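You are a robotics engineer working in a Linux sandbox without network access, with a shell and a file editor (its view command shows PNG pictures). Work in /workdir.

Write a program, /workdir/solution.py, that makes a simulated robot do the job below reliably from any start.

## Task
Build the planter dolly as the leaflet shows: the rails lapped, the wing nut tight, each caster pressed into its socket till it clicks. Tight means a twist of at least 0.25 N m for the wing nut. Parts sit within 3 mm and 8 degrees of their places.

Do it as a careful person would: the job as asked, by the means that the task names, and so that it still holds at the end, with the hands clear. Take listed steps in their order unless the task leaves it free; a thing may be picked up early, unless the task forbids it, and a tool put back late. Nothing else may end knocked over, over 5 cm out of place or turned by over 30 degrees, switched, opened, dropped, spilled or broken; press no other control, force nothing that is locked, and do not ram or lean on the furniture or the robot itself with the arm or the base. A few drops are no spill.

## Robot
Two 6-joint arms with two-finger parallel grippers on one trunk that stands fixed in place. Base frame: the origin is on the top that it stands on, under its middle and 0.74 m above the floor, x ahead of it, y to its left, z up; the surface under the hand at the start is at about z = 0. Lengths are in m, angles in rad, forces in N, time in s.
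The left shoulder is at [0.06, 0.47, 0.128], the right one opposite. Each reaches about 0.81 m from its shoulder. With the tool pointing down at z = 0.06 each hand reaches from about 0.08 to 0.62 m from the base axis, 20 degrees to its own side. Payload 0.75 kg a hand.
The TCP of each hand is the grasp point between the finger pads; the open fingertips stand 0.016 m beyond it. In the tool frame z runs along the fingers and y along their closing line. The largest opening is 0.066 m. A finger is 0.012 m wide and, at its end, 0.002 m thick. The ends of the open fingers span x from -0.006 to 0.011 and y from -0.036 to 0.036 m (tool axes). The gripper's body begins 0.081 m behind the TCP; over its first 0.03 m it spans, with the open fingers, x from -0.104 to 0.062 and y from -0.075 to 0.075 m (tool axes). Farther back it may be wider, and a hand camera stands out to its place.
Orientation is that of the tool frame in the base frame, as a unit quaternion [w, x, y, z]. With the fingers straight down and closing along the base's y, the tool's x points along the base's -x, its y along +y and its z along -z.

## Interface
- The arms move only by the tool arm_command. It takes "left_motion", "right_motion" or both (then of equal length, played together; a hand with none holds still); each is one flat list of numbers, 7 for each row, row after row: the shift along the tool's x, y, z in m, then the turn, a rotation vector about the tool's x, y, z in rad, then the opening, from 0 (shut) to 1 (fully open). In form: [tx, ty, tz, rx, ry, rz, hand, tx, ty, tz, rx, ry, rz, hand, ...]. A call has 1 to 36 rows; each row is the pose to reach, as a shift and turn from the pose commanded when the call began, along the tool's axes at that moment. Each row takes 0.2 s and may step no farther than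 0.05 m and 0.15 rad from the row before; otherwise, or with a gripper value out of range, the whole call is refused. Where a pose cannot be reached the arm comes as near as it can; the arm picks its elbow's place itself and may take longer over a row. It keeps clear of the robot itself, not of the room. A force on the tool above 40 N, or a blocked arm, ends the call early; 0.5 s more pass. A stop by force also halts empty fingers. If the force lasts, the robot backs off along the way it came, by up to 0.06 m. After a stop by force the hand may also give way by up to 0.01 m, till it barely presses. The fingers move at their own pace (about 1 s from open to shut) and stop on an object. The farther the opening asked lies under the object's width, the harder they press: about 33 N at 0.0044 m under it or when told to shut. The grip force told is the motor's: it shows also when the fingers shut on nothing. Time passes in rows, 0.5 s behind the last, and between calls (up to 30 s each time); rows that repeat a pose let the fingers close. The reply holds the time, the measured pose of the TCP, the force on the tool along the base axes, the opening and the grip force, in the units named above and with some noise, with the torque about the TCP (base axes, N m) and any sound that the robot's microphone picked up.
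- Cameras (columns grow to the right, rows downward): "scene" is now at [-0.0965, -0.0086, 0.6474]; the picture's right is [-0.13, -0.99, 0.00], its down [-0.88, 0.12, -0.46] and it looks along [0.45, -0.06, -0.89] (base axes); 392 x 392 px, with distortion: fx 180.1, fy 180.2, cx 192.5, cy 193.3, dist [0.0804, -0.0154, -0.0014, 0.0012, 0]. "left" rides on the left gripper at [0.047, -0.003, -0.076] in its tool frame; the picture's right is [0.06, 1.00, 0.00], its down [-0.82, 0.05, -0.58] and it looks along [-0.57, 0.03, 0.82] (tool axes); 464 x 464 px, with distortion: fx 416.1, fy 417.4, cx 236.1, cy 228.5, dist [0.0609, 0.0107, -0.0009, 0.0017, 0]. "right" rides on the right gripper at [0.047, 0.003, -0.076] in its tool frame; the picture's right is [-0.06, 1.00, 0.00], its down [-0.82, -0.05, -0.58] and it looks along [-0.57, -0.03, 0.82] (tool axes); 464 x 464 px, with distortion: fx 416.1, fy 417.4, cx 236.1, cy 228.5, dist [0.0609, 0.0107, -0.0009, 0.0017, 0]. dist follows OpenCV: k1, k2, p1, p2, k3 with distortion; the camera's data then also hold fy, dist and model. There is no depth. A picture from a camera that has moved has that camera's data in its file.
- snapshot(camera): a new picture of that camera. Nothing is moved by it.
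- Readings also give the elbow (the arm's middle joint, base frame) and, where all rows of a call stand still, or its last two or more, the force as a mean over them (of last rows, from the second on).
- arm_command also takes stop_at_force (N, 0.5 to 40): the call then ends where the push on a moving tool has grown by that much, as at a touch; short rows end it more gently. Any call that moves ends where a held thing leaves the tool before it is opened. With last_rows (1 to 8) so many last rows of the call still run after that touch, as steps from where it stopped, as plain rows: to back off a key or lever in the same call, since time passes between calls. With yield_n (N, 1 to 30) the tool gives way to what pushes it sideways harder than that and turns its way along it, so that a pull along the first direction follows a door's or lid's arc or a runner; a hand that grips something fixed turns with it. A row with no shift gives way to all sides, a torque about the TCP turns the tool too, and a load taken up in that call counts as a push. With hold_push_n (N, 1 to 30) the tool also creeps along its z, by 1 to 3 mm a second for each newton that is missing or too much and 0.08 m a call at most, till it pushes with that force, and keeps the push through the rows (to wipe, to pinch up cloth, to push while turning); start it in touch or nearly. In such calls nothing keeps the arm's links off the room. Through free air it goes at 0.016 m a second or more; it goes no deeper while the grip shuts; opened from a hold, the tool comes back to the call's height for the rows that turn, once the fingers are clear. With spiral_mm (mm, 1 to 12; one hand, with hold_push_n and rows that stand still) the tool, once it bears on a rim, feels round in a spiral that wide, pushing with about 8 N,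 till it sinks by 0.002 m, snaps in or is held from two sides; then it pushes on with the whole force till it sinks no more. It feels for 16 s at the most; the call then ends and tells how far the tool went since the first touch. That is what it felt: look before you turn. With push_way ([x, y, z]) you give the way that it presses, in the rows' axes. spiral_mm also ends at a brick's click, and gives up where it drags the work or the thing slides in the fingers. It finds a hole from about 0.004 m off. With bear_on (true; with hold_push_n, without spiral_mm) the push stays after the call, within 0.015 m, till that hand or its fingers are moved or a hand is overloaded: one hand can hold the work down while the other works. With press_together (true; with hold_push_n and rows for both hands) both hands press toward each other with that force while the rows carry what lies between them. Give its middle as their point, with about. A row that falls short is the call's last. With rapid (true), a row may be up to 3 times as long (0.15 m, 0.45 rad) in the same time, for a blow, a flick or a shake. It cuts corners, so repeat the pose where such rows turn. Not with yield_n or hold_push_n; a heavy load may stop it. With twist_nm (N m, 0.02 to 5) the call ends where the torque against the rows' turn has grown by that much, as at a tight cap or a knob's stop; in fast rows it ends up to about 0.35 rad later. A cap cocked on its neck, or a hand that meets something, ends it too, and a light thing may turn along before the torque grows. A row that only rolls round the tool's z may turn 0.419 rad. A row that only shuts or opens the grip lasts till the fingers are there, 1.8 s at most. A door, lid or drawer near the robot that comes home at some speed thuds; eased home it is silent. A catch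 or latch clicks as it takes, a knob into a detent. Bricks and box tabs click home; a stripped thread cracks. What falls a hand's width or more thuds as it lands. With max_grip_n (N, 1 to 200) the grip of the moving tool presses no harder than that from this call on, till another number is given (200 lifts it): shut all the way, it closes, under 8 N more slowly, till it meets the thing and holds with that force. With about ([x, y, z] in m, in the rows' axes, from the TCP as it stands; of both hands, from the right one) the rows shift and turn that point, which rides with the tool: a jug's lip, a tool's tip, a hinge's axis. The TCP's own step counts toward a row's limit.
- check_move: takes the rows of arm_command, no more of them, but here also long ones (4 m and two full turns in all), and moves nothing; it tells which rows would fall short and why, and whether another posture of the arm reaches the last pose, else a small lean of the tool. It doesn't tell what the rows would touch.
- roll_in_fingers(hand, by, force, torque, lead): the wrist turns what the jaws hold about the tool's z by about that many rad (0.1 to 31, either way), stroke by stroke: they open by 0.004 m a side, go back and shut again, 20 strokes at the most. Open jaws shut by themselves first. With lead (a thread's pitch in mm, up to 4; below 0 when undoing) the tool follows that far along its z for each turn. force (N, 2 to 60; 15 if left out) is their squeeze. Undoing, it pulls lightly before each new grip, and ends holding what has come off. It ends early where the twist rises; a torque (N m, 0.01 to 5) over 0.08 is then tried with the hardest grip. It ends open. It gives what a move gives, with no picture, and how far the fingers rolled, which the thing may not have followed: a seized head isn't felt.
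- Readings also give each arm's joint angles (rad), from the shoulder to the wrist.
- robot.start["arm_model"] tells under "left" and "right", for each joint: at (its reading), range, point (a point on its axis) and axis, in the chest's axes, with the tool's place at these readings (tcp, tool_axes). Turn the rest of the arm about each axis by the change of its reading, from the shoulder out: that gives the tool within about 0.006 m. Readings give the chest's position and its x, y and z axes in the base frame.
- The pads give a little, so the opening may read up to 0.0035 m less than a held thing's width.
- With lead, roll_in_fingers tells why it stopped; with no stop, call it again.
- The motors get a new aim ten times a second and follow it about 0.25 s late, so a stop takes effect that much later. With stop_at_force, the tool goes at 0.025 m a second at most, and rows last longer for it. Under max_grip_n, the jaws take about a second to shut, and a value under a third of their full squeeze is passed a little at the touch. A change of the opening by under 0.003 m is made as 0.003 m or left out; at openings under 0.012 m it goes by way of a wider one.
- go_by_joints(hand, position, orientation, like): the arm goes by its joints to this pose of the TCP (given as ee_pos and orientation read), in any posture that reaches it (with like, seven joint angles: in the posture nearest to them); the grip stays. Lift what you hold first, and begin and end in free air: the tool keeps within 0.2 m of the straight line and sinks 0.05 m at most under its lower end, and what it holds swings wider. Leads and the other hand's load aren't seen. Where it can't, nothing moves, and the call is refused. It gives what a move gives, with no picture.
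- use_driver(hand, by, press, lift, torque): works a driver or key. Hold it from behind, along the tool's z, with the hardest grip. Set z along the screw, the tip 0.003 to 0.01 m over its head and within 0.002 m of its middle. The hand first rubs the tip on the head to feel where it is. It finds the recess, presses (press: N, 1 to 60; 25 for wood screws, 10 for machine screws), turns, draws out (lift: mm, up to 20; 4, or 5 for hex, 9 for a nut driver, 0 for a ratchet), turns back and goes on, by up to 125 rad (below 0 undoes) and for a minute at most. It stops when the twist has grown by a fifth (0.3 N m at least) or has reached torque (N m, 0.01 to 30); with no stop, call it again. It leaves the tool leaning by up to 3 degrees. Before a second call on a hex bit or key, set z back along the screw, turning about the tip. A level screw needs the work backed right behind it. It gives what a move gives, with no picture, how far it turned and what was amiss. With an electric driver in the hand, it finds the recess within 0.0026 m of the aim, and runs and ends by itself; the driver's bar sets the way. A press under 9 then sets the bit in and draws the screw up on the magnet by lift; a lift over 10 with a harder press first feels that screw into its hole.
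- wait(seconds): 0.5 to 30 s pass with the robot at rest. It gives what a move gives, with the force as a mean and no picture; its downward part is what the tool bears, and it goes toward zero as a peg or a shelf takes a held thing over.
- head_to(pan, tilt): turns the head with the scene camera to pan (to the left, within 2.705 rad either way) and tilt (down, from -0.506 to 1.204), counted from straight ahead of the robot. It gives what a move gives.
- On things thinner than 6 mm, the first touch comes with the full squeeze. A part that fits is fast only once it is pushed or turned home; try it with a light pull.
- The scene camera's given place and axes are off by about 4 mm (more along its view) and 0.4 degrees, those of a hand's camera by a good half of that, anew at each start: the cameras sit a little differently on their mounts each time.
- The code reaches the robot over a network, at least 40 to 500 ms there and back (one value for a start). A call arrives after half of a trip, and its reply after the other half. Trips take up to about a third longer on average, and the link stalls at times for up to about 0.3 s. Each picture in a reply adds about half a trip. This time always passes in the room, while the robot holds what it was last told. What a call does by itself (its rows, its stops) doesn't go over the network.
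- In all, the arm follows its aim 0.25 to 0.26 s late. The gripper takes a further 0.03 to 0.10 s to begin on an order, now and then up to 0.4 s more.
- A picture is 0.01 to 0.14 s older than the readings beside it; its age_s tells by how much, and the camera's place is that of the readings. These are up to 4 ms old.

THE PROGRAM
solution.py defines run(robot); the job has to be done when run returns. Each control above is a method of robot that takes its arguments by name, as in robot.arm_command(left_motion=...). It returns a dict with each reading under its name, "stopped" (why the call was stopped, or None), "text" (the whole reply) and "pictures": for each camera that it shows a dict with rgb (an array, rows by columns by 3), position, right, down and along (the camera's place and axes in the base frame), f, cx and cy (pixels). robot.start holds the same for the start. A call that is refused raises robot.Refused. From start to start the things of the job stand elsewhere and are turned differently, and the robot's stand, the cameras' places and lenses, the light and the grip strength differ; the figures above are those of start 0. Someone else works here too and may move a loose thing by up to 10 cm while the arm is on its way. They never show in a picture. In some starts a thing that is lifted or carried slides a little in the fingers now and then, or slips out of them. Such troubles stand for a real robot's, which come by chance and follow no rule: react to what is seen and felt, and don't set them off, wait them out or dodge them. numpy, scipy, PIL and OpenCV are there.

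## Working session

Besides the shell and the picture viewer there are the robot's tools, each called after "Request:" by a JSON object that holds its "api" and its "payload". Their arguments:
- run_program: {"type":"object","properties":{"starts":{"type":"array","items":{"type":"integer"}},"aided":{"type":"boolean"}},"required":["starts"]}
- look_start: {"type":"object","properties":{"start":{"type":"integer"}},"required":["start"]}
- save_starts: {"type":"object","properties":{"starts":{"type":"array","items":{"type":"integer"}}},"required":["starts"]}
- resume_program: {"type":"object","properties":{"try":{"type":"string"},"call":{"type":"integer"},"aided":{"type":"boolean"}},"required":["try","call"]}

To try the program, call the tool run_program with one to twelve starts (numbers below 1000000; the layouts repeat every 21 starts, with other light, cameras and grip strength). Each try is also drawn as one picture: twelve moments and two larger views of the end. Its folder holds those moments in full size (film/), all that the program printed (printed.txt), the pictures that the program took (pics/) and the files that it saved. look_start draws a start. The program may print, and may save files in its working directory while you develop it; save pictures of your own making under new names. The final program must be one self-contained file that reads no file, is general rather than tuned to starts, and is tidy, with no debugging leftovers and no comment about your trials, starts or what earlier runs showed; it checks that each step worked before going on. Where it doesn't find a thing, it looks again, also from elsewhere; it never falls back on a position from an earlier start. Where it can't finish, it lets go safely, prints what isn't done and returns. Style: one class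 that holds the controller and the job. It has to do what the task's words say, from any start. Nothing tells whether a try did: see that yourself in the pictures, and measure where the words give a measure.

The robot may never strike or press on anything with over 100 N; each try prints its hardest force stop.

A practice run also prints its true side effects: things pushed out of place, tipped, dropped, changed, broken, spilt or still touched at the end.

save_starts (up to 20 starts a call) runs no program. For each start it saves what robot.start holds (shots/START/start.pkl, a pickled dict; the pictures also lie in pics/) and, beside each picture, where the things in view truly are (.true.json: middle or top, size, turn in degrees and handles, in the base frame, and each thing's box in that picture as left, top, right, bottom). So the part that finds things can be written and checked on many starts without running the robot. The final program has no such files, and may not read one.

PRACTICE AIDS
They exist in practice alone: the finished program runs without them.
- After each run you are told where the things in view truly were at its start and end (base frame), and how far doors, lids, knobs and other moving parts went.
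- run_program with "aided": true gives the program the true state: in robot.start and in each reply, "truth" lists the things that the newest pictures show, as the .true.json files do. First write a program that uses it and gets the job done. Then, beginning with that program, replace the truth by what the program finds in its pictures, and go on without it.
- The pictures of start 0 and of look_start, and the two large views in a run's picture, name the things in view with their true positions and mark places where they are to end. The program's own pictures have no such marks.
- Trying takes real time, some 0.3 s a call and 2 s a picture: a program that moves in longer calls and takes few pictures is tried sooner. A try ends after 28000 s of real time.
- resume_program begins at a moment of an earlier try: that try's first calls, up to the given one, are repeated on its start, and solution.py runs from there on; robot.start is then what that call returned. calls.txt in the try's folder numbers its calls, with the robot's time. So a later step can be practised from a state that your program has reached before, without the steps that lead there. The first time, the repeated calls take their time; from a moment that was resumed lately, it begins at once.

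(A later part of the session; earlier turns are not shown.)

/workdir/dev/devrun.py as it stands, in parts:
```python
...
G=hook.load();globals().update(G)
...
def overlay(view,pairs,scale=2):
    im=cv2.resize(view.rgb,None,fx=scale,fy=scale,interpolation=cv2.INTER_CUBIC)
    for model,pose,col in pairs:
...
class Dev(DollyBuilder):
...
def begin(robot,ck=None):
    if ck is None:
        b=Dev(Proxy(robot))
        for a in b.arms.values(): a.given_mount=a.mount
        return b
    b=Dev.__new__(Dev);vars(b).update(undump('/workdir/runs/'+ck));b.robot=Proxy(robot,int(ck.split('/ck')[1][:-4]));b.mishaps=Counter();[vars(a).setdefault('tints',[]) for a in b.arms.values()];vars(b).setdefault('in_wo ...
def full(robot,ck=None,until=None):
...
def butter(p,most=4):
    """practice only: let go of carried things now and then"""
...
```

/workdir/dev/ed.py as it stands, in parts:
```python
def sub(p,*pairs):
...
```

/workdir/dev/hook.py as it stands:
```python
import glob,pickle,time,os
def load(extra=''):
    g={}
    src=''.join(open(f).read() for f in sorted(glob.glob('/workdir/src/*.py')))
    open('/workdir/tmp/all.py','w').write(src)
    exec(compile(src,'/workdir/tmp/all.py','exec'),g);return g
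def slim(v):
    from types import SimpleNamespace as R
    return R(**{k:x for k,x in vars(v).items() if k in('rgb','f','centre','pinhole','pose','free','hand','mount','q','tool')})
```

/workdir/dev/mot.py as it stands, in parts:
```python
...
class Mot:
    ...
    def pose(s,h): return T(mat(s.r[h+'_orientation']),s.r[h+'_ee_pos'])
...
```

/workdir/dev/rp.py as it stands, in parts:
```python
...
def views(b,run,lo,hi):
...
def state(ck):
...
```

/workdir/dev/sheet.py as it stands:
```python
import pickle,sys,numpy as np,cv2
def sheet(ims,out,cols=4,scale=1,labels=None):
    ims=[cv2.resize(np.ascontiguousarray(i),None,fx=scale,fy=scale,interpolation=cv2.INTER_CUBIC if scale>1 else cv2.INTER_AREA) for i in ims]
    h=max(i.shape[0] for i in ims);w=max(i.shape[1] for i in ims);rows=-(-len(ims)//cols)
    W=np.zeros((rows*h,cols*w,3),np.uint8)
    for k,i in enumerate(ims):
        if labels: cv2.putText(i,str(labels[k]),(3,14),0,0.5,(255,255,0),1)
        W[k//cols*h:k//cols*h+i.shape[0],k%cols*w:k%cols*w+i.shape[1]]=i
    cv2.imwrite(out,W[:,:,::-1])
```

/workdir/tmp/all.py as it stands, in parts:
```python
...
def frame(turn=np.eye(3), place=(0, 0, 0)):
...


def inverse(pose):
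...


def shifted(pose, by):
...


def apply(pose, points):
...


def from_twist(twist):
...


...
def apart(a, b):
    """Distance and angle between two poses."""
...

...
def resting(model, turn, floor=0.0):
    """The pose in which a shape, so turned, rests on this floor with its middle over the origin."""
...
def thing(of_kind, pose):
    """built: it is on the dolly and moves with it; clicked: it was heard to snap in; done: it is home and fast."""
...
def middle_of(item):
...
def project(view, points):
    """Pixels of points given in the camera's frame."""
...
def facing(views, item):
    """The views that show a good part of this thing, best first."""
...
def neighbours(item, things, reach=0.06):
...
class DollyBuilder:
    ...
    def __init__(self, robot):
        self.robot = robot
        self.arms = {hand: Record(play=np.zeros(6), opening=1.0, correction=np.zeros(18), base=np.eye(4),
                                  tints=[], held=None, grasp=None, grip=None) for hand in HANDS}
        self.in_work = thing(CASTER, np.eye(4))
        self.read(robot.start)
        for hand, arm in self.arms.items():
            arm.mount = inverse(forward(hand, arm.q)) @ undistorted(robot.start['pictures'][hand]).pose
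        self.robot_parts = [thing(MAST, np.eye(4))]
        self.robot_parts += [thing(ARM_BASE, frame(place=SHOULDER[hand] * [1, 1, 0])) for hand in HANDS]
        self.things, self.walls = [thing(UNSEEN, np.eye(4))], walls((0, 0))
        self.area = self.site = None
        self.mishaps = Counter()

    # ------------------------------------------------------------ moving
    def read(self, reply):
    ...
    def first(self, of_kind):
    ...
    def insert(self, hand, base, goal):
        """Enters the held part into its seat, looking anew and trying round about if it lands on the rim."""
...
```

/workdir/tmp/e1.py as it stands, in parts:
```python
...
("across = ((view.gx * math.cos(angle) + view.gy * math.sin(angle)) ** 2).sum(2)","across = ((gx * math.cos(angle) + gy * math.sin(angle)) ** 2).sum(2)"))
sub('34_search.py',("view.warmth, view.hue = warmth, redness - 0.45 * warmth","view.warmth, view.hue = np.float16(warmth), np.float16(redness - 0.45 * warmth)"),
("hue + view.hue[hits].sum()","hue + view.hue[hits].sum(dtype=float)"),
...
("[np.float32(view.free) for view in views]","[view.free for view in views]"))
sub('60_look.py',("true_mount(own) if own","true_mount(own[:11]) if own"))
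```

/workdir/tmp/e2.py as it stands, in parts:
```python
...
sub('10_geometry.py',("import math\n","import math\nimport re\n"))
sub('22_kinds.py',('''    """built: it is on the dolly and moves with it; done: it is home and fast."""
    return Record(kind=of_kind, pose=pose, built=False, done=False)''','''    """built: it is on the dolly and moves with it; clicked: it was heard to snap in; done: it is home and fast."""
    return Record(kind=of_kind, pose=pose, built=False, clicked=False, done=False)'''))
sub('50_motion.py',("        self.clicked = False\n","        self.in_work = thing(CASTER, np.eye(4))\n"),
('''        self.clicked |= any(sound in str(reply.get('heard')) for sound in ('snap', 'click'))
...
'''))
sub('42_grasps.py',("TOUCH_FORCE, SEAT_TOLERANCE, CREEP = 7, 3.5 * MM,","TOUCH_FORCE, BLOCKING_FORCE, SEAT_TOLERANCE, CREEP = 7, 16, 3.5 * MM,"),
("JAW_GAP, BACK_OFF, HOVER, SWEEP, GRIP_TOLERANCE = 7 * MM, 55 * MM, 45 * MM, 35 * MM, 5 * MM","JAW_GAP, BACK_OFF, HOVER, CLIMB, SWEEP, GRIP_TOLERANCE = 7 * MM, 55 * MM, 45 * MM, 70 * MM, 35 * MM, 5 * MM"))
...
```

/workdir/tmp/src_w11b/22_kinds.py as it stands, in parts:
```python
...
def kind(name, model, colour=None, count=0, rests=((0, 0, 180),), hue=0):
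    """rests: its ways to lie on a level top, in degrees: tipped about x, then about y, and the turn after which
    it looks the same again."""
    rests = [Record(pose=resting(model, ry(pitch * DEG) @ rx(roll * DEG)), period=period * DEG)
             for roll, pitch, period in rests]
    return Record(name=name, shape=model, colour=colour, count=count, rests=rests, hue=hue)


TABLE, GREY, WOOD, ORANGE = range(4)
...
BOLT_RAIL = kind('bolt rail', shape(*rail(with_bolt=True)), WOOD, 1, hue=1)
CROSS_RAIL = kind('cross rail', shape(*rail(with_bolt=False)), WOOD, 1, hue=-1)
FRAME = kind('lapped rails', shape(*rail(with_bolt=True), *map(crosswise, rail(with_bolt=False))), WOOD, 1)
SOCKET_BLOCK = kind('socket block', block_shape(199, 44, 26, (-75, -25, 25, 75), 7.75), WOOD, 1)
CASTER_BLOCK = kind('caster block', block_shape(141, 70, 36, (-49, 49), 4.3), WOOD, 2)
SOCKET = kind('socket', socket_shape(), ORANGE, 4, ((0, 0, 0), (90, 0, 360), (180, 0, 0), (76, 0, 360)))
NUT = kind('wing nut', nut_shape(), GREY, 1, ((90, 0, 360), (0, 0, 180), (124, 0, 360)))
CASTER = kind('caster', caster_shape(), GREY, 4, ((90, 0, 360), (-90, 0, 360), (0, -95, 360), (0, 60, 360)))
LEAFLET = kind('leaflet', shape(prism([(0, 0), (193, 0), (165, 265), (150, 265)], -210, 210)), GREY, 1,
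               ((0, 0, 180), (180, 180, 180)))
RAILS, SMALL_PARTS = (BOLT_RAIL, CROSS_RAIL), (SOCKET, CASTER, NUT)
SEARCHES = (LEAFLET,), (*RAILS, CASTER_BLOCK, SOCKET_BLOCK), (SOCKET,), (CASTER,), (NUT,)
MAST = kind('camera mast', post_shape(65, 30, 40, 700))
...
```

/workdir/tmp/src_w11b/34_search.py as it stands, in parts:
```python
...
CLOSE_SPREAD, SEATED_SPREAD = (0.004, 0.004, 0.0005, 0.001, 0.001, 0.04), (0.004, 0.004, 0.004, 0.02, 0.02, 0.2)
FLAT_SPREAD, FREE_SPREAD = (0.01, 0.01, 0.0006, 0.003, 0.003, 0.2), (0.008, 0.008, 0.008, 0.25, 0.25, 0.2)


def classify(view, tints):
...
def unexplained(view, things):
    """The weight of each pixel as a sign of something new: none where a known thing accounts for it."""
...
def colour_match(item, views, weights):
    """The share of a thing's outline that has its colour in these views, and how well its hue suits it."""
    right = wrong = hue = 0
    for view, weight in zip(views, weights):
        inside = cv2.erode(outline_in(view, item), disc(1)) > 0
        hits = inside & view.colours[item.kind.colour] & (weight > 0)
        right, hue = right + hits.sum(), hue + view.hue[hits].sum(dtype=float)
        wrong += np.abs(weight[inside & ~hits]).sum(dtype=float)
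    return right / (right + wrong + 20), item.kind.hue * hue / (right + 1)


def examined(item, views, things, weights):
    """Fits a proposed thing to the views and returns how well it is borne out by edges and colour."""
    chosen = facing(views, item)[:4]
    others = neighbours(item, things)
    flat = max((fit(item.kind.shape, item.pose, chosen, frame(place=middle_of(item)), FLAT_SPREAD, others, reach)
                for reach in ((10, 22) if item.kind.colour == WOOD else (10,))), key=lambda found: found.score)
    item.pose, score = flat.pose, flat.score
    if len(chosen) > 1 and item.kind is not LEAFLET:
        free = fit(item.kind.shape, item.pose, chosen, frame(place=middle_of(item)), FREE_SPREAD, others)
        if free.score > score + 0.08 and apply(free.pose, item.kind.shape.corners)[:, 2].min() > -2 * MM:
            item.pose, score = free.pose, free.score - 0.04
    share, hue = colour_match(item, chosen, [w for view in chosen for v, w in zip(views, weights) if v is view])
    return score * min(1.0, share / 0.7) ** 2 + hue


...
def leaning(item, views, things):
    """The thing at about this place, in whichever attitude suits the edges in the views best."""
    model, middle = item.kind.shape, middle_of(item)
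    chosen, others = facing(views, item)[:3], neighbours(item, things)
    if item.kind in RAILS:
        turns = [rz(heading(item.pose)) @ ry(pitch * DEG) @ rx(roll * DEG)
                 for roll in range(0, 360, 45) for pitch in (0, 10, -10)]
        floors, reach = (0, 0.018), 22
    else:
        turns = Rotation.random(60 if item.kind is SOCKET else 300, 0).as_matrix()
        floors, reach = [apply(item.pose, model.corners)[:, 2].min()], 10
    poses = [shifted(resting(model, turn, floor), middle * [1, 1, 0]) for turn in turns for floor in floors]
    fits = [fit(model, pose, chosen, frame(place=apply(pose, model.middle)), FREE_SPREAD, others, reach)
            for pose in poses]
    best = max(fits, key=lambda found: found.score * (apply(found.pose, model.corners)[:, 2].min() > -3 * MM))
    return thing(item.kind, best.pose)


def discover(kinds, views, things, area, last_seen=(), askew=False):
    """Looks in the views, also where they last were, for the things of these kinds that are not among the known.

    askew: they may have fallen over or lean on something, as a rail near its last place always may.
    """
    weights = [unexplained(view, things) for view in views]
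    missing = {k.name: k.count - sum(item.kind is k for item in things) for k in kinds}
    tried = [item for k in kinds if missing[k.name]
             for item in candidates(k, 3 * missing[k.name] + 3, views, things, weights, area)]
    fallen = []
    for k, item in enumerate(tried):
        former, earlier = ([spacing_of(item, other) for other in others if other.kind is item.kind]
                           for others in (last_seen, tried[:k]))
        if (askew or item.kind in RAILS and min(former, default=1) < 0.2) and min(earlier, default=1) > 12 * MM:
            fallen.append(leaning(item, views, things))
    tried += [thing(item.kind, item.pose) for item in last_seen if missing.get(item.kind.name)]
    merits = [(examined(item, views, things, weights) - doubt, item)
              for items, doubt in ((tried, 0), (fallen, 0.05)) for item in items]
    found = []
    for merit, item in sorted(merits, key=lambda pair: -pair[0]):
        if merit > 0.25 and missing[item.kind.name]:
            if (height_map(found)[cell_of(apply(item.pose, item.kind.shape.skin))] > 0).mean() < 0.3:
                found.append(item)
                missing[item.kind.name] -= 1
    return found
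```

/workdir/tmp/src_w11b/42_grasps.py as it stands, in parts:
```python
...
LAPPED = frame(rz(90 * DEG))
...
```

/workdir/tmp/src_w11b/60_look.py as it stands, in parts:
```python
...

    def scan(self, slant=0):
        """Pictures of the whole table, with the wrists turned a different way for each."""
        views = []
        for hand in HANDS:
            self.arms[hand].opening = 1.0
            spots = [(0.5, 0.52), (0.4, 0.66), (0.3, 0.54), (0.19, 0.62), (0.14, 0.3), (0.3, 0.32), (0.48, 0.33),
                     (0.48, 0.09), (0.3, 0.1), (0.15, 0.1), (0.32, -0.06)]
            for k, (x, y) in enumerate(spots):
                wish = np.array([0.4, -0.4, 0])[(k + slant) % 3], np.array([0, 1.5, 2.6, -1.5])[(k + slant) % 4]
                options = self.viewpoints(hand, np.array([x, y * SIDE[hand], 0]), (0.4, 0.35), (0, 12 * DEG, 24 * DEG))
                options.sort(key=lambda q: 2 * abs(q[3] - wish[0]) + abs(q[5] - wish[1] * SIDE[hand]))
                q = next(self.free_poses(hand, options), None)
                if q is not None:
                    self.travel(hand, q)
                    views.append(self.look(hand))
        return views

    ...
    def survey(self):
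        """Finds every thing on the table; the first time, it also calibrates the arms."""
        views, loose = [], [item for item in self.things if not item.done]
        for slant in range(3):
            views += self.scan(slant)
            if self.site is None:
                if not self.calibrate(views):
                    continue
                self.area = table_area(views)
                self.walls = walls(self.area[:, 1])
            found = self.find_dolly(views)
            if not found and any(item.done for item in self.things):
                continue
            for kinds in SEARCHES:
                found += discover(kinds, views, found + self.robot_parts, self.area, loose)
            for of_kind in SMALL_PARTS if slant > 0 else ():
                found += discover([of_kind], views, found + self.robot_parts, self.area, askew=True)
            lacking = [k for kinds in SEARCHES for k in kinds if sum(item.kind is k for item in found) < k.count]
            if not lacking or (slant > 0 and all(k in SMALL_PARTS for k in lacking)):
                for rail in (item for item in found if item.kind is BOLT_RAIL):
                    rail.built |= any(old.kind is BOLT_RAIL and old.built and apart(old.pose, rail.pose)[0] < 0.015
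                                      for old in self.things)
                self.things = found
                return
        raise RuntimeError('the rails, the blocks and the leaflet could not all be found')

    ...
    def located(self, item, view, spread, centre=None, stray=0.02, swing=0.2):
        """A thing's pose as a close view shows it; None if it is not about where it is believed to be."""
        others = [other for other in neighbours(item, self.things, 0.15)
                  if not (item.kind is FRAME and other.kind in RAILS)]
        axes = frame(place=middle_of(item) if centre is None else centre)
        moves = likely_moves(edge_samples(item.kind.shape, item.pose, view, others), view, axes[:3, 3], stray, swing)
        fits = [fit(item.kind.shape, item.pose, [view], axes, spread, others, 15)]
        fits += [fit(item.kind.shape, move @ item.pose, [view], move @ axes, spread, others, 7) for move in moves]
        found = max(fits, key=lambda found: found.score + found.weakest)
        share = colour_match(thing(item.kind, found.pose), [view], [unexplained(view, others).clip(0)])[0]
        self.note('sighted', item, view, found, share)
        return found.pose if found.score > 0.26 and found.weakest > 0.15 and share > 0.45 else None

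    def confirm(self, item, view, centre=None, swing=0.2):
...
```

View /workdir/tmp/a.png

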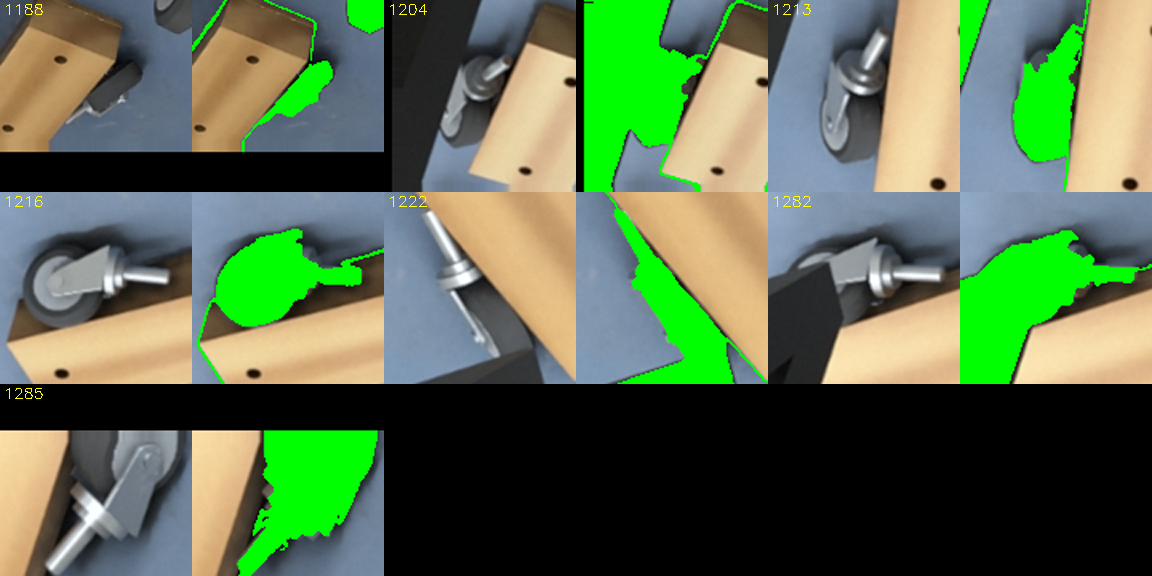

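```bash
cd /workdir/dev; cat > k4.py <<'E'
from rp import *
run='059_start52'
b=state(run+'/ck1159.pkl')
V=views(b,run,1160,1297)
things=b.things+b.robot_parts
item=thing(CASTER,shifted(CASTER.rests[0].pose,(0.373,-0.245,0)))
model=CASTER.shape;middle=middle_of(item)
chosen,others=facing(V,item)[:3],neighbours(item,things)
print([v.n for v in chosen],[v.n for v in facing(V,item)])
t=time.time()
turns=Rotation.random(300,0).as_matrix()
poses=[shifted(resting(model,turn,0),middle*[1,1,0]) for turn in turns]
fits=[fit(model,pose,chosen,frame(place=apply(pose,model.middle)),FREE_SPREAD,others,10) for pose in poses]
fits.sort(key=lambda f:-f.score)
print(time.time()-t)
for f in fits[:8]: print('%.2f'%f.score,apply(f.pose,model.middle)*1000,f.pose[2,:3],apply(f.pose,model.corners)[:,2].min()*1000)
rng=np.random.default_rng(0)
for rnd in range(4):
    new=[]
    for f in fits[:6]:
        for k in range(8):
            ax=frame(place=apply(f.pose,model.middle))
            p=ax@from_twist(rng.normal(size=6)*np.array([.004,.004,.004,.25,.25,.25]))@inverse(ax)@f.pose
            new.append(fit(model,p,chosen,frame(place=apply(p,model.middle)),FREE_SPREAD,others,10))
    fits=sorted(fits+new,key=lambda f:-f.score)
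    print('round',rnd,time.time()-t)
    for f in fits[:4]: print('%.2f'%f.score,apply(f.pose,model.middle)*1000,f.pose[2,:3],apply(f.pose,model.corners)[:,2].min()*1000)
ims=[]
for v in facing(V,item)[:6]:
    c,r=np.rint(project(v,apply(inverse(v.pose),middle[None]))[0]).astype(int)
    im=overlay(v,[(model,fits[0].pose,(0,255,0))],3)
    ims.append(np.pad(im,((180,180),(180,180),(0,0)))[3*r:3*r+360,3*c:3*c+360].copy())
sheet(ims,'/workdir/tmp/a.png',3,1)
E
time python3 k4.py
```

```text
[1213, 1222, 1216] [1213, 1222, 1216, 1285, 1282, 1188, 1204, 1267]
9.565627098083496
0.31 [ 373.5  -245.89   19.31] [-0.77 -0.6   0.22] 0.6953302750893724
0.25 [ 372.4  -245.19   15.6 ] [-0.79 -0.46  0.41] -0.6804097370497821
0.24 [ 371.27 -245.08   25.71] [ 0.77  0.64 -0.06] 0.6892656235984035
0.21 [ 369.36 -243.84   20.33] [-0.81 -0.12  0.58] 1.766941603103117
0.21 [ 370.49 -245.13   25.33] [0.7  0.64 0.32] -0.8449842369072993
0.21 [ 373.03 -245.96   19.98] [0.47 0.88 0.09] -2.4203853197537137
0.20 [ 371.35 -243.42   11.78] [-0.05 -1.    0.06] -1.7949362501567552
0.20 [ 370.04 -243.     30.12] [ 0.56  0.38 -0.73] -6.196093926876707
round 0 11.170032501220703
0.31 [ 373.5  -245.89   19.31] [-0.77 -0.6   0.22] 0.6953302750893724
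0.31 [ 373.5  -245.91   19.33] [-0.77 -0.6   0.22] 0.7217256701582998
0.27 [ 372.51 -245.48   17.4 ] [-0.78 -0.5   0.37] 0.5935823392676163
0.27 [ 370.09 -246.56   20.27] [-0.89 -0.35  0.28] 1.0252783754240018
round 1 12.729568243026733
0.33 [ 368.28 -243.84   23.24] [ 0.8   0.59 -0.1 ] -1.648840867009605
0.31 [ 373.5  -245.89   19.31] [-0.77 -0.6   0.22] 0.6953302750893724
0.31 [ 373.5  -245.91   19.33] [-0.77 -0.6   0.22] 0.7217256701582998
0.30 [ 374.04 -245.96   19.12] [-0.76 -0.61  0.23] 0.8244073278255784
round 2 14.309142112731934
0.41 [ 369.28 -245.09   24.53] [ 0.77  0.62 -0.18] 0.5642354559266052
0.35 [ 368.91 -244.73   23.04] [ 0.7   0.69 -0.19] -0.29637045846284127
0.33 [ 368.28 -243.84   23.24] [ 0.8   0.59 -0.1 ] -1.648840867009605
0.31 [ 373.43 -245.78   19.18] [-0.77 -0.6   0.22] 0.5726613131568602
round 3 15.895542621612549
0.41 [ 369.28 -245.09   24.53] [ 0.77  0.62 -0.18] 0.5642354559266052
0.41 [ 369.3  -245.12   24.57] [ 0.77  0.62 -0.18] 0.5852692252195992
0.41 [ 369.34 -245.18   24.7 ] [ 0.77  0.61 -0.17] 0.6475830912682189
0.41 [ 369.27 -245.08   24.53] [ 0.77  0.62 -0.18] 0.5432168777590798
real	0m19.094s
user	0m19.057s
sys	0m0.227s
```

View /workdir/tmp/a.png

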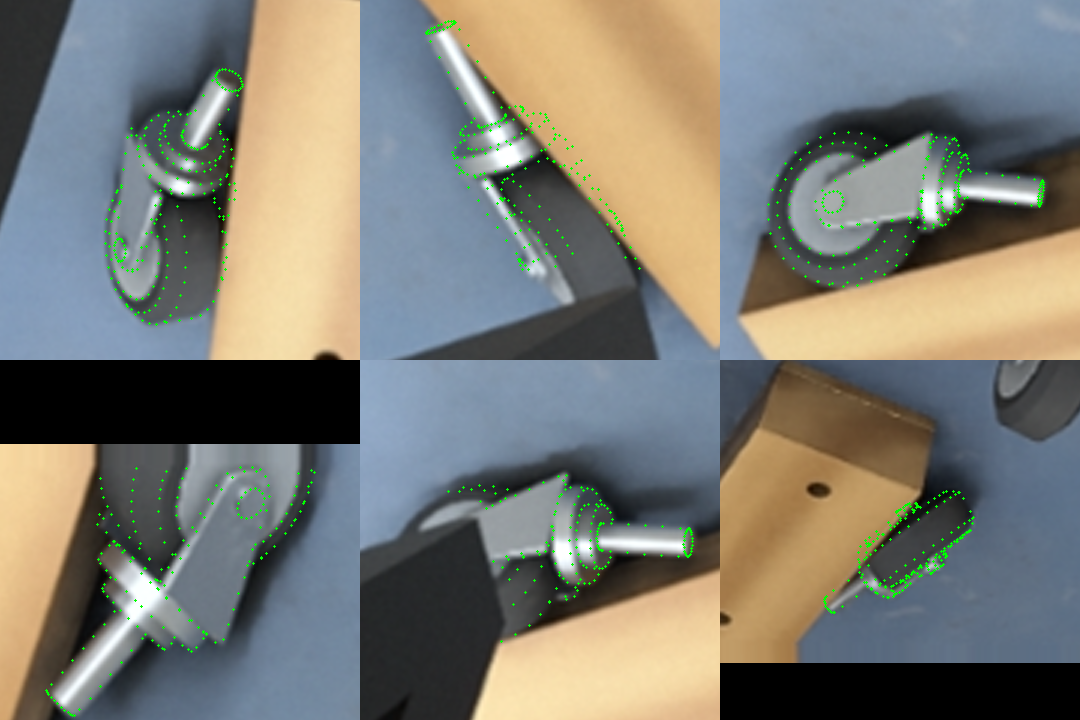

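```bash
cd /workdir/dev; cat ed.py; python3 - <<'E'
from ed import sub
sub('34_search.py',
('''    """The share of a thing's outline that has its colour in these views, and how well its hue suits it."""
''','''    """The share of a thing's outline that has its colour in these views, and how well its hue suits it (0 to 1)."""
'''),
('''    return right / (right + wrong + 20), item.kind.hue * hue / (right + 1)
''','''    return right / (right + wrong + 20), np.clip(1 + item.kind.hue * (hue / (right + 1) - 0.015) / 0.05, 0, 1)
'''),
('''    return score * min(1.0, share / 0.7) ** 2 + hue
''','''    return score * min(1.0, share / 0.7) ** 2 * hue
'''),
('''    """The thing at about this place, in whichever attitude suits the edges in the views best."""
    model, middle = item.kind.shape, middle_of(item)
    chosen, others = facing(views, item)[:3], neighbours(item, things)
''','''    """The thing at about this place, in whichever attitude suits the edges in the views best.

    Many attitudes are tried; the best of them are then jostled and fitted again, round after round.
    """
    model, middle = item.kind.shape, middle_of(item)
    chosen, others = facing(views, item)[:4], neighbours(item, things)
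'''),
('''        turns = Rotation.random(60 if item.kind is SOCKET else 300, 0).as_matrix()
''','''        turns = Rotation.from_quat(CHANCE.normal(size=(60 if item.kind is SOCKET else 250, 4))).as_matrix()
'''),
('''    fits = [fit(model, pose, chosen, frame(place=apply(pose, model.middle)), FREE_SPREAD, others, reach)
            for pose in poses]
    best = max(fits, key=lambda found: found.score * (apply(found.pose, model.corners)[:, 2].min() > -3 * MM))
    return thing(item.kind, best.pose)
''','''    best, jolt, centre = [], np.repeat([4 * MM, 12 * MM / model.radius], 3), frame(place=model.middle)
    for _ in range(2 if item.kind in RAILS else 6):
        fits = best + [fit(model, pose, chosen, frame(place=apply(pose, model.middle)), FREE_SPREAD, others, reach)
                       for pose in poses]
        fits.sort(key=lambda found: -found.score * (apply(found.pose, model.corners)[:, 2].min() > -3 * MM))
        best = []
        for found in fits:
            if len(best) < 6 and all(apart(found.pose, other.pose)[1] > 0.35 for other in best):
                best.append(found)
        poses = [found.pose @ centre @ from_twist(CHANCE.normal(0, jolt)) @ inverse(centre) for found in best * 7]
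    return thing(item.kind, best[0].pose)
'''),
('''FLAT_SPREAD, FREE_SPREAD = (0.01, 0.01, 0.0006, 0.003, 0.003, 0.2), (0.008, 0.008, 0.008, 0.25, 0.25, 0.2)
''','''FLAT_SPREAD, FREE_SPREAD = (0.01, 0.01, 0.0006, 0.003, 0.003, 0.2), (0.008, 0.008, 0.008, 0.25, 0.25, 0.2)
CHANCE = np.random.default_rng(0)
'''))
sub('22_kinds.py',
('''    it looks the same again."""''','''    it looks the same again. hue: 1 for red wood, -1 for yellow wood."""'''),
("7.75), WOOD, 1)","7.75), WOOD, 1, hue=-1)"),("4.3), WOOD, 2)","4.3), WOOD, 2, hue=-1)"))
E
cat > k5.py <<'E'
from rp import *
run='059_start52'
b=state(run+'/ck1159.pkl')
V=views(b,run,1160,1297)
things=b.things+b.robot_parts
for k in range(8):
    item=thing(CASTER,shifted(CASTER.rests[0].pose,(0.373,-0.245,0)))
    t=time.time()
    W=[v for i,v in enumerate(V) if k<4 or CHANCE.random()<0.7]
    f=leaning(item,W,things)
    print([v.n for v in facing(W,item)[:4]],middle_of(f)*1000,f.pose[2,:3],'%.2f'%examined(f,W,things,[unexplained(v,things) for v in W]),'%.0f s'%(time.time()-t),flush=True)
E
time python3 k5.py
```

```text
def sub(p,*pairs):
    p='/workdir/src/'+p;s=open(p).read()
    for a,b in pairs:
        assert a in s,(p,a)
        s=s.replace(a,b)
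    open(p,'w').write(s)
[1213, 1222, 1216, 1285] [ 369.49 -245.14   24.65] [ 0.77  0.61 -0.18] 0.42 18 s
[1213, 1222, 1216, 1285] [ 369.49 -245.15   24.65] [ 0.78  0.6  -0.18] 0.42 19 s
[1213, 1222, 1216, 1285] [ 369.55 -245.19   24.76] [ 0.78  0.6  -0.18] 0.42 19 s
[1213, 1222, 1216, 1285] [ 369.5  -245.16   24.66] [ 0.78  0.6  -0.18] 0.42 19 s
[1213, 1222, 1285, 1204] [ 369.56 -245.06   24.48] [ 0.78  0.6  -0.18] 0.39 18 s
[1213, 1222, 1216, 1282] [ 369.36 -245.29   24.72] [ 0.77  0.61 -0.17] 0.41 19 s
[1222, 1216] [ 369.12 -245.     24.45] [ 0.77  0.62 -0.18] 0.41 10 s
[1213, 1222, 1216, 1188] [ 369.48 -245.28   24.67] [ 0.76  0.62 -0.18] 0.40 19 s
real	2m23.372s
user	2m23.218s
sys	0m0.219s
```

```bash
cd /workdir/dev; python3 - <<'E'
from ed import sub
sub('22_kinds.py',
("SEARCHES = (LEAFLET,), (*RAILS, CASTER_BLOCK, SOCKET_BLOCK), (SOCKET,), (CASTER,), (NUT,)",
 "SEARCHES = (LEAFLET,), (*RAILS, CASTER_BLOCK, SOCKET_BLOCK), RAILS, (SOCKET,), (CASTER,), (NUT,)"))
sub('34_search.py',
('''    weights = [unexplained(view, things) for view in views]
    missing = {k.name: k.count - sum(item.kind is k for item in things) for k in kinds}
''','''    missing = {k.name: k.count - sum(item.kind is k for item in things) for k in kinds}
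    weights = [unexplained(view, things) for view in views if any(missing.values())]
'''))
sub('60_look.py',
('''    def scan(self, slant=0):
        """Pictures of the whole table, with the wrists turned a different way for each."""
        views = []
''','''    def scan(self):
        """Pictures of the whole table, with the wrists turned a different way for each, and anew at each scan."""
        views, slant = [], next(self.scans)
'''),
('''        for slant in range(3):
            views += self.scan(slant)
''','''        for again in range(3):
            views += self.scan()
'''),
('''            for of_kind in SMALL_PARTS if slant > 0 else ():
                found += discover([of_kind], views, found + self.robot_parts, self.area, askew=True)
''','''            for kinds in SEARCHES[2:] if again else ():
                found += discover(kinds, views, found + self.robot_parts, self.area, askew=True)
'''),
("(slant > 0 and all(","(again and all("),
('''        return found.pose if found.score > 0.26 and found.weakest > 0.15 and share > 0.45 else None
''','''        on_end = item.kind in RAILS and abs(item.pose[2, 0]) > 0.9
        return found.pose if found.score > 0.26 and (found.weakest > 0.15 or on_end) and share > 0.45 else None
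'''))
sub('42_grasps.py',("        self.mishaps = Counter()\n","        self.mishaps, self.scans = Counter(), itertools.count()\n"))
s=open('devrun.py').read()
s=s.replace("b.mishaps=Counter();","b.mishaps=Counter();vars(b).setdefault('scans',itertools.count(1));")
open('devrun.py','w').write(s)
E
cd /workdir; python3 --version; cat > solution.py <<'E'
import sys; sys.path.insert(0,'/workdir/dev')
from devrun import *
def run(robot):
    Dev.quiet+=('wiggle',)
    b=full2(robot,'059_start54/ck89.pkl',104,lambda b:setattr(b.first(CROSS_RAIL),'pose',shifted(b.first(BOLT_RAIL).pose@LAPPED,UP*0.06)),until=NUT)
E
cat >> dev/devrun.py <<'E'
def full2(robot,ck,n,prep=None,until=None):
    """resume at call n with an older checkpoint, beginning with a survey"""
    global begin
    old=begin
    def bg(robot,_):
        b=old(robot,ck);b.robot.n=n;b.read(robot.start);prep and prep(b)
        for a in b.arms.values(): a.held=None;a.play=np.zeros(6)
        return b
    begin=bg
    return full(robot,None,until)
E
```

```text
Python 3.13.15Traceback (most recent call last):
  File "<stdin>", line 34, in <module>
  File "/workdir/dev/ed.py", line 4, in sub
    assert a in s,(p,a)
           ^^^^^^
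AssertionError: ('/workdir/src/42_grasps.py', '        self.mishaps = Counter()\n')
```

Request:
{"api": "resume_program", "payload": {"try": "runs/059_start54", "call": 104}}

```text
start 54: the program crashed; ended at 257 s after 0 calls; force stops 0; side effects: none; picture: runs/060_start54/film.png
truly, at the start (base frame, m): bolt rail middle [0.419, 0.108, 0.02], turned 33.0 degrees; cross rail middle [0.083, 0.224, 0.013], turned -109.0 degrees; caster socket middle [0.377, 0.276, 0.016], turned -17.0 degrees; caster socket middle [0.354, 0.422, 0.016], turned -70.0 degrees; caster socket middle [0.397, 0.373, 0.016], turned 10.0 degrees; caster socket middle [0.455, 0.539, 0.016], turned -80.0 degrees; wing nut middle [0.244, 0.005, 0.009], turned -51.0 degrees; stem caster middle [0.098, -0.083, 0.013], turned 180.0 degrees; stem caster middle [0.112, 0.015, 0.013], turned -72.0 degrees; stem caster middle [0.287, -0.292, 0.013], turned 17.0 degrees; stem caster middle [0.425, -0.113, 0.013], turned 135.0 degrees; caster block middle [0.32, -0.155, 0.018], turned -90.0 degrees; caster block middle [0.215, -0.115, 0.018], turned -90.0 degrees; socket block middle [0.28, 0.425, 0.013], turned -90.0 degrees; leaflet middle [0.699, 0.125, 0.133], turned -90.0 degrees
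truly, at the end (base frame, m): bolt rail middle [0.289, 0.105, 0.02], turned 100.0 degrees; cross rail middle [0.285, 0.132, 0.036], turned -175.0 degrees; caster socket middle [0.377, 0.276, 0.016], turned -17.0 degrees; caster socket middle [0.354, 0.422, 0.016], turned -70.0 degrees; caster socket middle [0.397, 0.373, 0.016], turned 10.0 degrees; caster socket middle [0.455, 0.539, 0.016], turned -80.0 degrees; wing nut middle [0.244, 0.005, 0.009], turned -51.0 degrees; stem caster middle [0.098, -0.083, 0.013], turned 180.0 degrees; stem caster middle [0.112, 0.015, 0.013], turned -72.0 degrees; stem caster middle [0.287, -0.292, 0.013], turned 17.0 degrees; stem caster middle [0.425, -0.113, 0.013], turned 135.0 degrees; caster block middle [0.215, -0.115, 0.018], turned -90.0 degrees; caster block middle [0.32, -0.155, 0.018], turned -90.0 degrees; socket block middle [0.28, 0.425, 0.013], turned -90.0 degrees; leaflet middle [0.699, 0.125, 0.133], turned -90.0 degrees
Traceback (most recent call last):
  File "solution.py", line 5, in run
    b=full2(robot,'059_start54/ck89.pkl',104,lambda b:setattr(b.first(CROSS_RAIL),'pose',shifted(b.first(BOLT_RAIL).pose@LAPPED,UP*0.06)),until=NUT)
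  File "/workdir/dev/devrun.py", line 124, in full2
    return full(robot,None,until)
  File "/workdir/dev/devrun.py", line 83, in full
    b.build();b.say('END t=%.0f cpu=%.0f'%(b.reply['time_s'],time.process_time()))
    ~~~~~~~^^
  File "/workdir/tmp/all.py", line 2076, in build
    self.survey()
    ~~~~~~~~~~~^^
  File "/workdir/dev/devrun.py", line 81, in <lambda>
    Dev.advance=lambda s:advance();Dev.survey=lambda s:survey()
                                                       ~~~~~~^^
  File "/workdir/dev/devrun.py", line 78, in survey
    try: sur()
         ~~~^^
  File "/workdir/dev/devrun.py", line 73, in <lambda>
    b=begin(robot,ck);adv=lambda:DollyBuilder.advance(b);sur=lambda:DollyBuilder.survey(b)
                                                                    ~~~~~~~~~~~~~~~~~~~^^^
  File "/workdir/tmp/all.py", line 1327, in survey
    views += self.scan()
             ~~~~~~~~~^^
  File "/workdir/tmp/all.py", line 1287, in scan
    views, slant = [], next(self.scans)
                            ^^^^^^^^^^
AttributeError: 'Dev' object has no attribute 'scans'. Did you mean: 'scan'?
```

```bash
cd /workdir/dev; python3 - <<'E'
from ed import sub
sub('50_motion.py',("        self.mishaps = Counter()\n","        self.mishaps, self.scans = Counter(), 0\n"))
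sub('60_look.py',("        views, slant = [], next(self.scans)\n","        views, slant, self.scans = [], self.scans, self.scans + 1\n"))
s=open('devrun.py').read()
s=s.replace("b.mishaps=Counter();","b.mishaps=Counter();vars(b).setdefault('scans',1);")
open('devrun.py','w').write(s)
E
cd ..; python3 dev/build.py tmp/check.py
```

```text
2082 lines; 111694 bytes; long: []
```

Request:
{"api": "resume_program", "payload": {"try": "runs/059_start54", "call": 104}}

```text
start 54: the program ran to its end; ended at 1038 s after 348 calls; force stops 0; side effects: none; picture: runs/061_start54/film.png
truly, at the start (base frame, m): bolt rail middle [0.419, 0.108, 0.02], turned 33.0 degrees; cross rail middle [0.083, 0.224, 0.013], turned -109.0 degrees; caster socket middle [0.377, 0.276, 0.016], turned -17.0 degrees; caster socket middle [0.354, 0.422, 0.016], turned -70.0 degrees; caster socket middle [0.397, 0.373, 0.016], turned 10.0 degrees; caster socket middle [0.455, 0.539, 0.016], turned -80.0 degrees; wing nut middle [0.244, 0.005, 0.009], turned -51.0 degrees; stem caster middle [0.098, -0.083, 0.013], turned 180.0 degrees; stem caster middle [0.112, 0.015, 0.013], turned -72.0 degrees; stem caster middle [0.287, -0.292, 0.013], turned 17.0 degrees; stem caster middle [0.425, -0.113, 0.013], turned 135.0 degrees; caster block middle [0.32, -0.155, 0.018], turned -90.0 degrees; caster block middle [0.215, -0.115, 0.018], turned -90.0 degrees; socket block middle [0.28, 0.425, 0.013], turned -90.0 degrees; leaflet middle [0.699, 0.125, 0.133], turned -90.0 degrees
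truly, at the end (base frame, m): bolt rail middle [0.285, 0.111, 0.02], turned 98.0 degrees; cross rail middle [0.285, 0.111, 0.013], turned -171.0 degrees; caster socket middle [0.377, 0.276, 0.016], turned -17.0 degrees; caster socket middle [0.354, 0.422, 0.016], turned -70.0 degrees; caster socket middle [0.397, 0.373, 0.016], turned 10.0 degrees; caster socket middle [0.455, 0.539, 0.016], turned -80.0 degrees; wing nut middle [0.285, 0.111, 0.038], turned -129.0 degrees; stem caster middle [0.098, -0.083, 0.013], turned 180.0 degrees; stem caster middle [0.112, 0.015, 0.013], turned -72.0 degrees; stem caster middle [0.287, -0.292, 0.013], turned 17.0 degrees; stem caster middle [0.425, -0.113, 0.013], turned 135.0 degrees; socket block middle [0.28, 0.425, 0.013], turned -90.0 degrees
Not fitted: 4 x socket, 4 x caster
#452 END t=1038 cpu=114
```

```bash
cd /workdir; cat > solution.py <<'E'
import sys; sys.path.insert(0,'/workdir/dev')
from devrun import *
def run(robot):
    Dev.quiet+=('wiggle',)
    full(robot,'059_start52/ck1159.pkl')
E
```

```text
(no output)
```

Request:
{"api": "resume_program", "payload": {"try": "runs/059_start52", "call": 1159}}

```text
start 52: the program ran to its end; ended at 3085 s after 359 calls; force stops 0; side effects: none; picture: runs/062_start52/film.png
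truly, at the start (base frame, m): bolt rail middle [0.381, 0.036, 0.02], turned -19.0 degrees; cross rail middle [0.41, 0.311, 0.013], turned 77.0 degrees; caster socket middle [0.088, 0.212, 0.016], turned -178.0 degrees; caster socket middle [0.183, 0.104, 0.016], turned -18.0 degrees; caster socket middle [0.16, 0.222, 0.016], turned 106.0 degrees; caster socket middle [0.217, 0.375, 0.016], turned 59.0 degrees; wing nut middle [0.194, 0.319, 0.009], turned -150.0 degrees; stem caster middle [0.289, -0.11, 0.013], turned -166.0 degrees; stem caster middle [0.111, 0.031, 0.013], turned 159.0 degrees; stem caster middle [0.428, -0.109, 0.013], turned -149.0 degrees; stem caster middle [0.522, -0.279, 0.013], turned 128.0 degrees; caster block middle [0.215, -0.215, 0.018], turned -90.0 degrees; socket block middle [0.28, 0.325, 0.013], turned -90.0 degrees; caster block middle [0.32, -0.255, 0.018], turned -90.0 degrees; leaflet middle [0.705, -0.024, 0.133], turned -90.0 degrees
truly, at the end (base frame, m): bolt rail middle [0.288, 0.044, 0.02], turned -63.0 degrees; cross rail middle [0.288, 0.044, 0.013], turned 27.0 degrees; caster socket middle [0.399, 0.101, 0.023], turned 154.0 degrees; wing nut middle [0.288, 0.044, 0.038], turned -108.0 degrees; stem caster middle [0.394, 0.111, 0.054], turned 118.0 degrees; stem caster middle [0.227, 0.166, 0.054], turned 117.0 degrees; stem caster middle [0.345, -0.057, 0.054], turned 86.0 degrees; stem caster middle [0.171, -0.023, 0.054], turned -122.0 degrees; socket block middle [0.28, 0.325, 0.013], turned -90.0 degrees; caster block middle [0.316, -0.255, 0.018], turned -88.0 degrees; caster block middle [0.215, -0.215, 0.018], turned -90.0 degrees
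Setback: a caster is missing
Setback: there was no way to move the caster from where it lay
Setback: there was no way to move the caster from where it lay
The dolly is built.
#1518 END t=3084 cpu=108
```

```bash
cd /workdir; grep -v "feed" runs/062_start52/detail.txt | cut -c1-60,330-520 | head -50; grep -v "feed" runs/062_start52/detail.txt | grep -v survey | cut -c1-160 | head -40
```

```text
#1297 survey [('bol', [289, 44, 20]), ('cro', [288, 44, 13])4, 18]), ('cas', [321, -255, 18]), ('cas', [369, -245, 24])]
#1297 CK  t=2636
#1300 settle [-2.11 -0.54 -1.1 ]
#1301 settle [-0.61  0.06  0.01]
#1373 survey [('bol', [288, 45, 20]), ('cro', [288, 44, 13])4, 18]), ('cas', [319, -254, 18]), ('cas', [369, -218, 14])]
#1373 CK  t=2804
#1376 settle [-1.54 -0.77 -0.97]
#1377 settle [1.56 0.75 0.64]
#1450 survey [('bol', [289, 44, 20]), ('cro', [288, 44, 13])3, 18]), ('cas', [216, -214, 18]), ('cas', [366, -192, 14])]
#1450 CK  t=2960
#1453 sighted caster score 0.50/0.41 0.997 [[-0.3 -0.3  0.1]
#1456 settle [-0.21 -0.25 -0.37]
#1457 shut right [[1.3 0.5 2.3] mm [-0.3  1.2 -0.1] deg] 44.
#1460 held caster score 0.52/0.46 [[0.4 0.2 0.4] mm [ 0.   0
#1463 settle [-1.22 -0.62 -0.88]
#1464 settle [ 1.04 -0.2   1.12]
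#1464 down right [[1.  1.1 0.2] mm [-0.3 -0.2 -0.5] deg]
#1469 sighted caster score 0.49/0.44 0.955 [[ 0.1 -0.8 -0.3]
#1472 settle [ 0.21 -0.29 -0.85]
#1473 shut right [[-0.  -0.3  0.9] mm [-0.3  0.2 -0.1] deg] 
#1476 held caster score 0.46/0.44 [[-0.6  0.2  1.8] mm [-1.2
#1476 sighted socket score 0.46/0.42 0.985 [[0.8 0.7 0.1] mm
#1480 settle [ 0.58 -1.5  -0.89]
#1481 settle [ 0.21  1.17 -0.34]
#1482 settle [-0.01 -0.5  -2.93]
#1483 settle [-0.8  -1.85 -3.15]
#1496 insert caster 0 0 22.114 0.090
#1498 CK  t=3048
#1502 sighted caster score 0.44/0.39 0.995 [[-0.3  0.9  2. ]
#1504 settle [-0.61 -0.16  0.25]
#1514 press 10 [-0.47  1.48  1.14] [-3.2  4.3 12.9] False Fa
#1515 press 13 [-0.39  1.84  0.64] [-5.2  4.9 15.8] True Fal
#1516 CK  t=3079
#1516 CK  t=3079
#1518 END t=3084 cpu=108
#1297 CK  t=2636
#1300 settle [-2.11 -0.54 -1.1 ]
#1301 settle [-0.61  0.06  0.01]
#1373 CK  t=2804
#1376 settle [-1.54 -0.77 -0.97]
#1377 settle [1.56 0.75 0.64]
#1450 CK  t=2960
#1453 sighted caster score 0.50/0.41 0.997 [[-0.3 -0.3  0.1] mm [-0. -0.  0.] deg]
#1456 settle [-0.21 -0.25 -0.37]
#1457 shut right [[1.3 0.5 2.3] mm [-0.3  1.2 -0.1] deg] 44.800
#1460 held caster score 0.52/0.46 [[0.4 0.2 0.4] mm [ 0.   0.2 -0.5] deg]
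#1463 settle [-1.22 -0.62 -0.88]
#1464 settle [ 1.04 -0.2   1.12]
#1464 down right [[1.  1.1 0.2] mm [-0.3 -0.2 -0.5] deg]
#1469 sighted caster score 0.49/0.44 0.955 [[ 0.1 -0.8 -0.3] mm [ 0.   0.  -0.6] deg]
#1472 settle [ 0.21 -0.29 -0.85]
#1473 shut right [[-0.  -0.3  0.9] mm [-0.3  0.2 -0.1] deg] 44.800
#1476 held caster score 0.46/0.44 [[-0.6  0.2  1.8] mm [-1.2 -0.7 -0.3] deg]
#1476 sighted socket score 0.46/0.42 0.985 [[0.8 0.7 0.1] mm [-0. -0. -0.] deg]
#1480 settle [ 0.58 -1.5  -0.89]
#1481 settle [ 0.21  1.17 -0.34]
#1482 settle [-0.01 -0.5  -2.93]
#1483 settle [-0.8  -1.85 -3.15]
#1496 insert caster 0 0 22.114 0.090
#1498 CK  t=3048
#1502 sighted caster score 0.44/0.39 0.995 [[-0.3  0.9  2. ] mm [-0.3 -0.2  0.4] deg]
#1504 settle [-0.61 -0.16  0.25]
#1514 press 10 [-0.47  1.48  1.14] [-3.2  4.3 12.9] False False
#1515 press 13 [-0.39  1.84  0.64] [-5.2  4.9 15.8] True False
#1516 CK  t=3079
#1516 CK  t=3079
#1518 END t=3084 cpu=108
```

```bash
cd /workdir; rm -rf tmp/src_w12a; cp -r src tmp/src_w12a; cat > solution.py <<'E'
import sys; sys.path.insert(0,'/workdir/dev')
from devrun import *
def run(robot):
    G['SETBACKS']=6
    Dev.quiet+=('wiggle',);butter(0.33,5);full(robot)
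E
```

```text
(no output)
```

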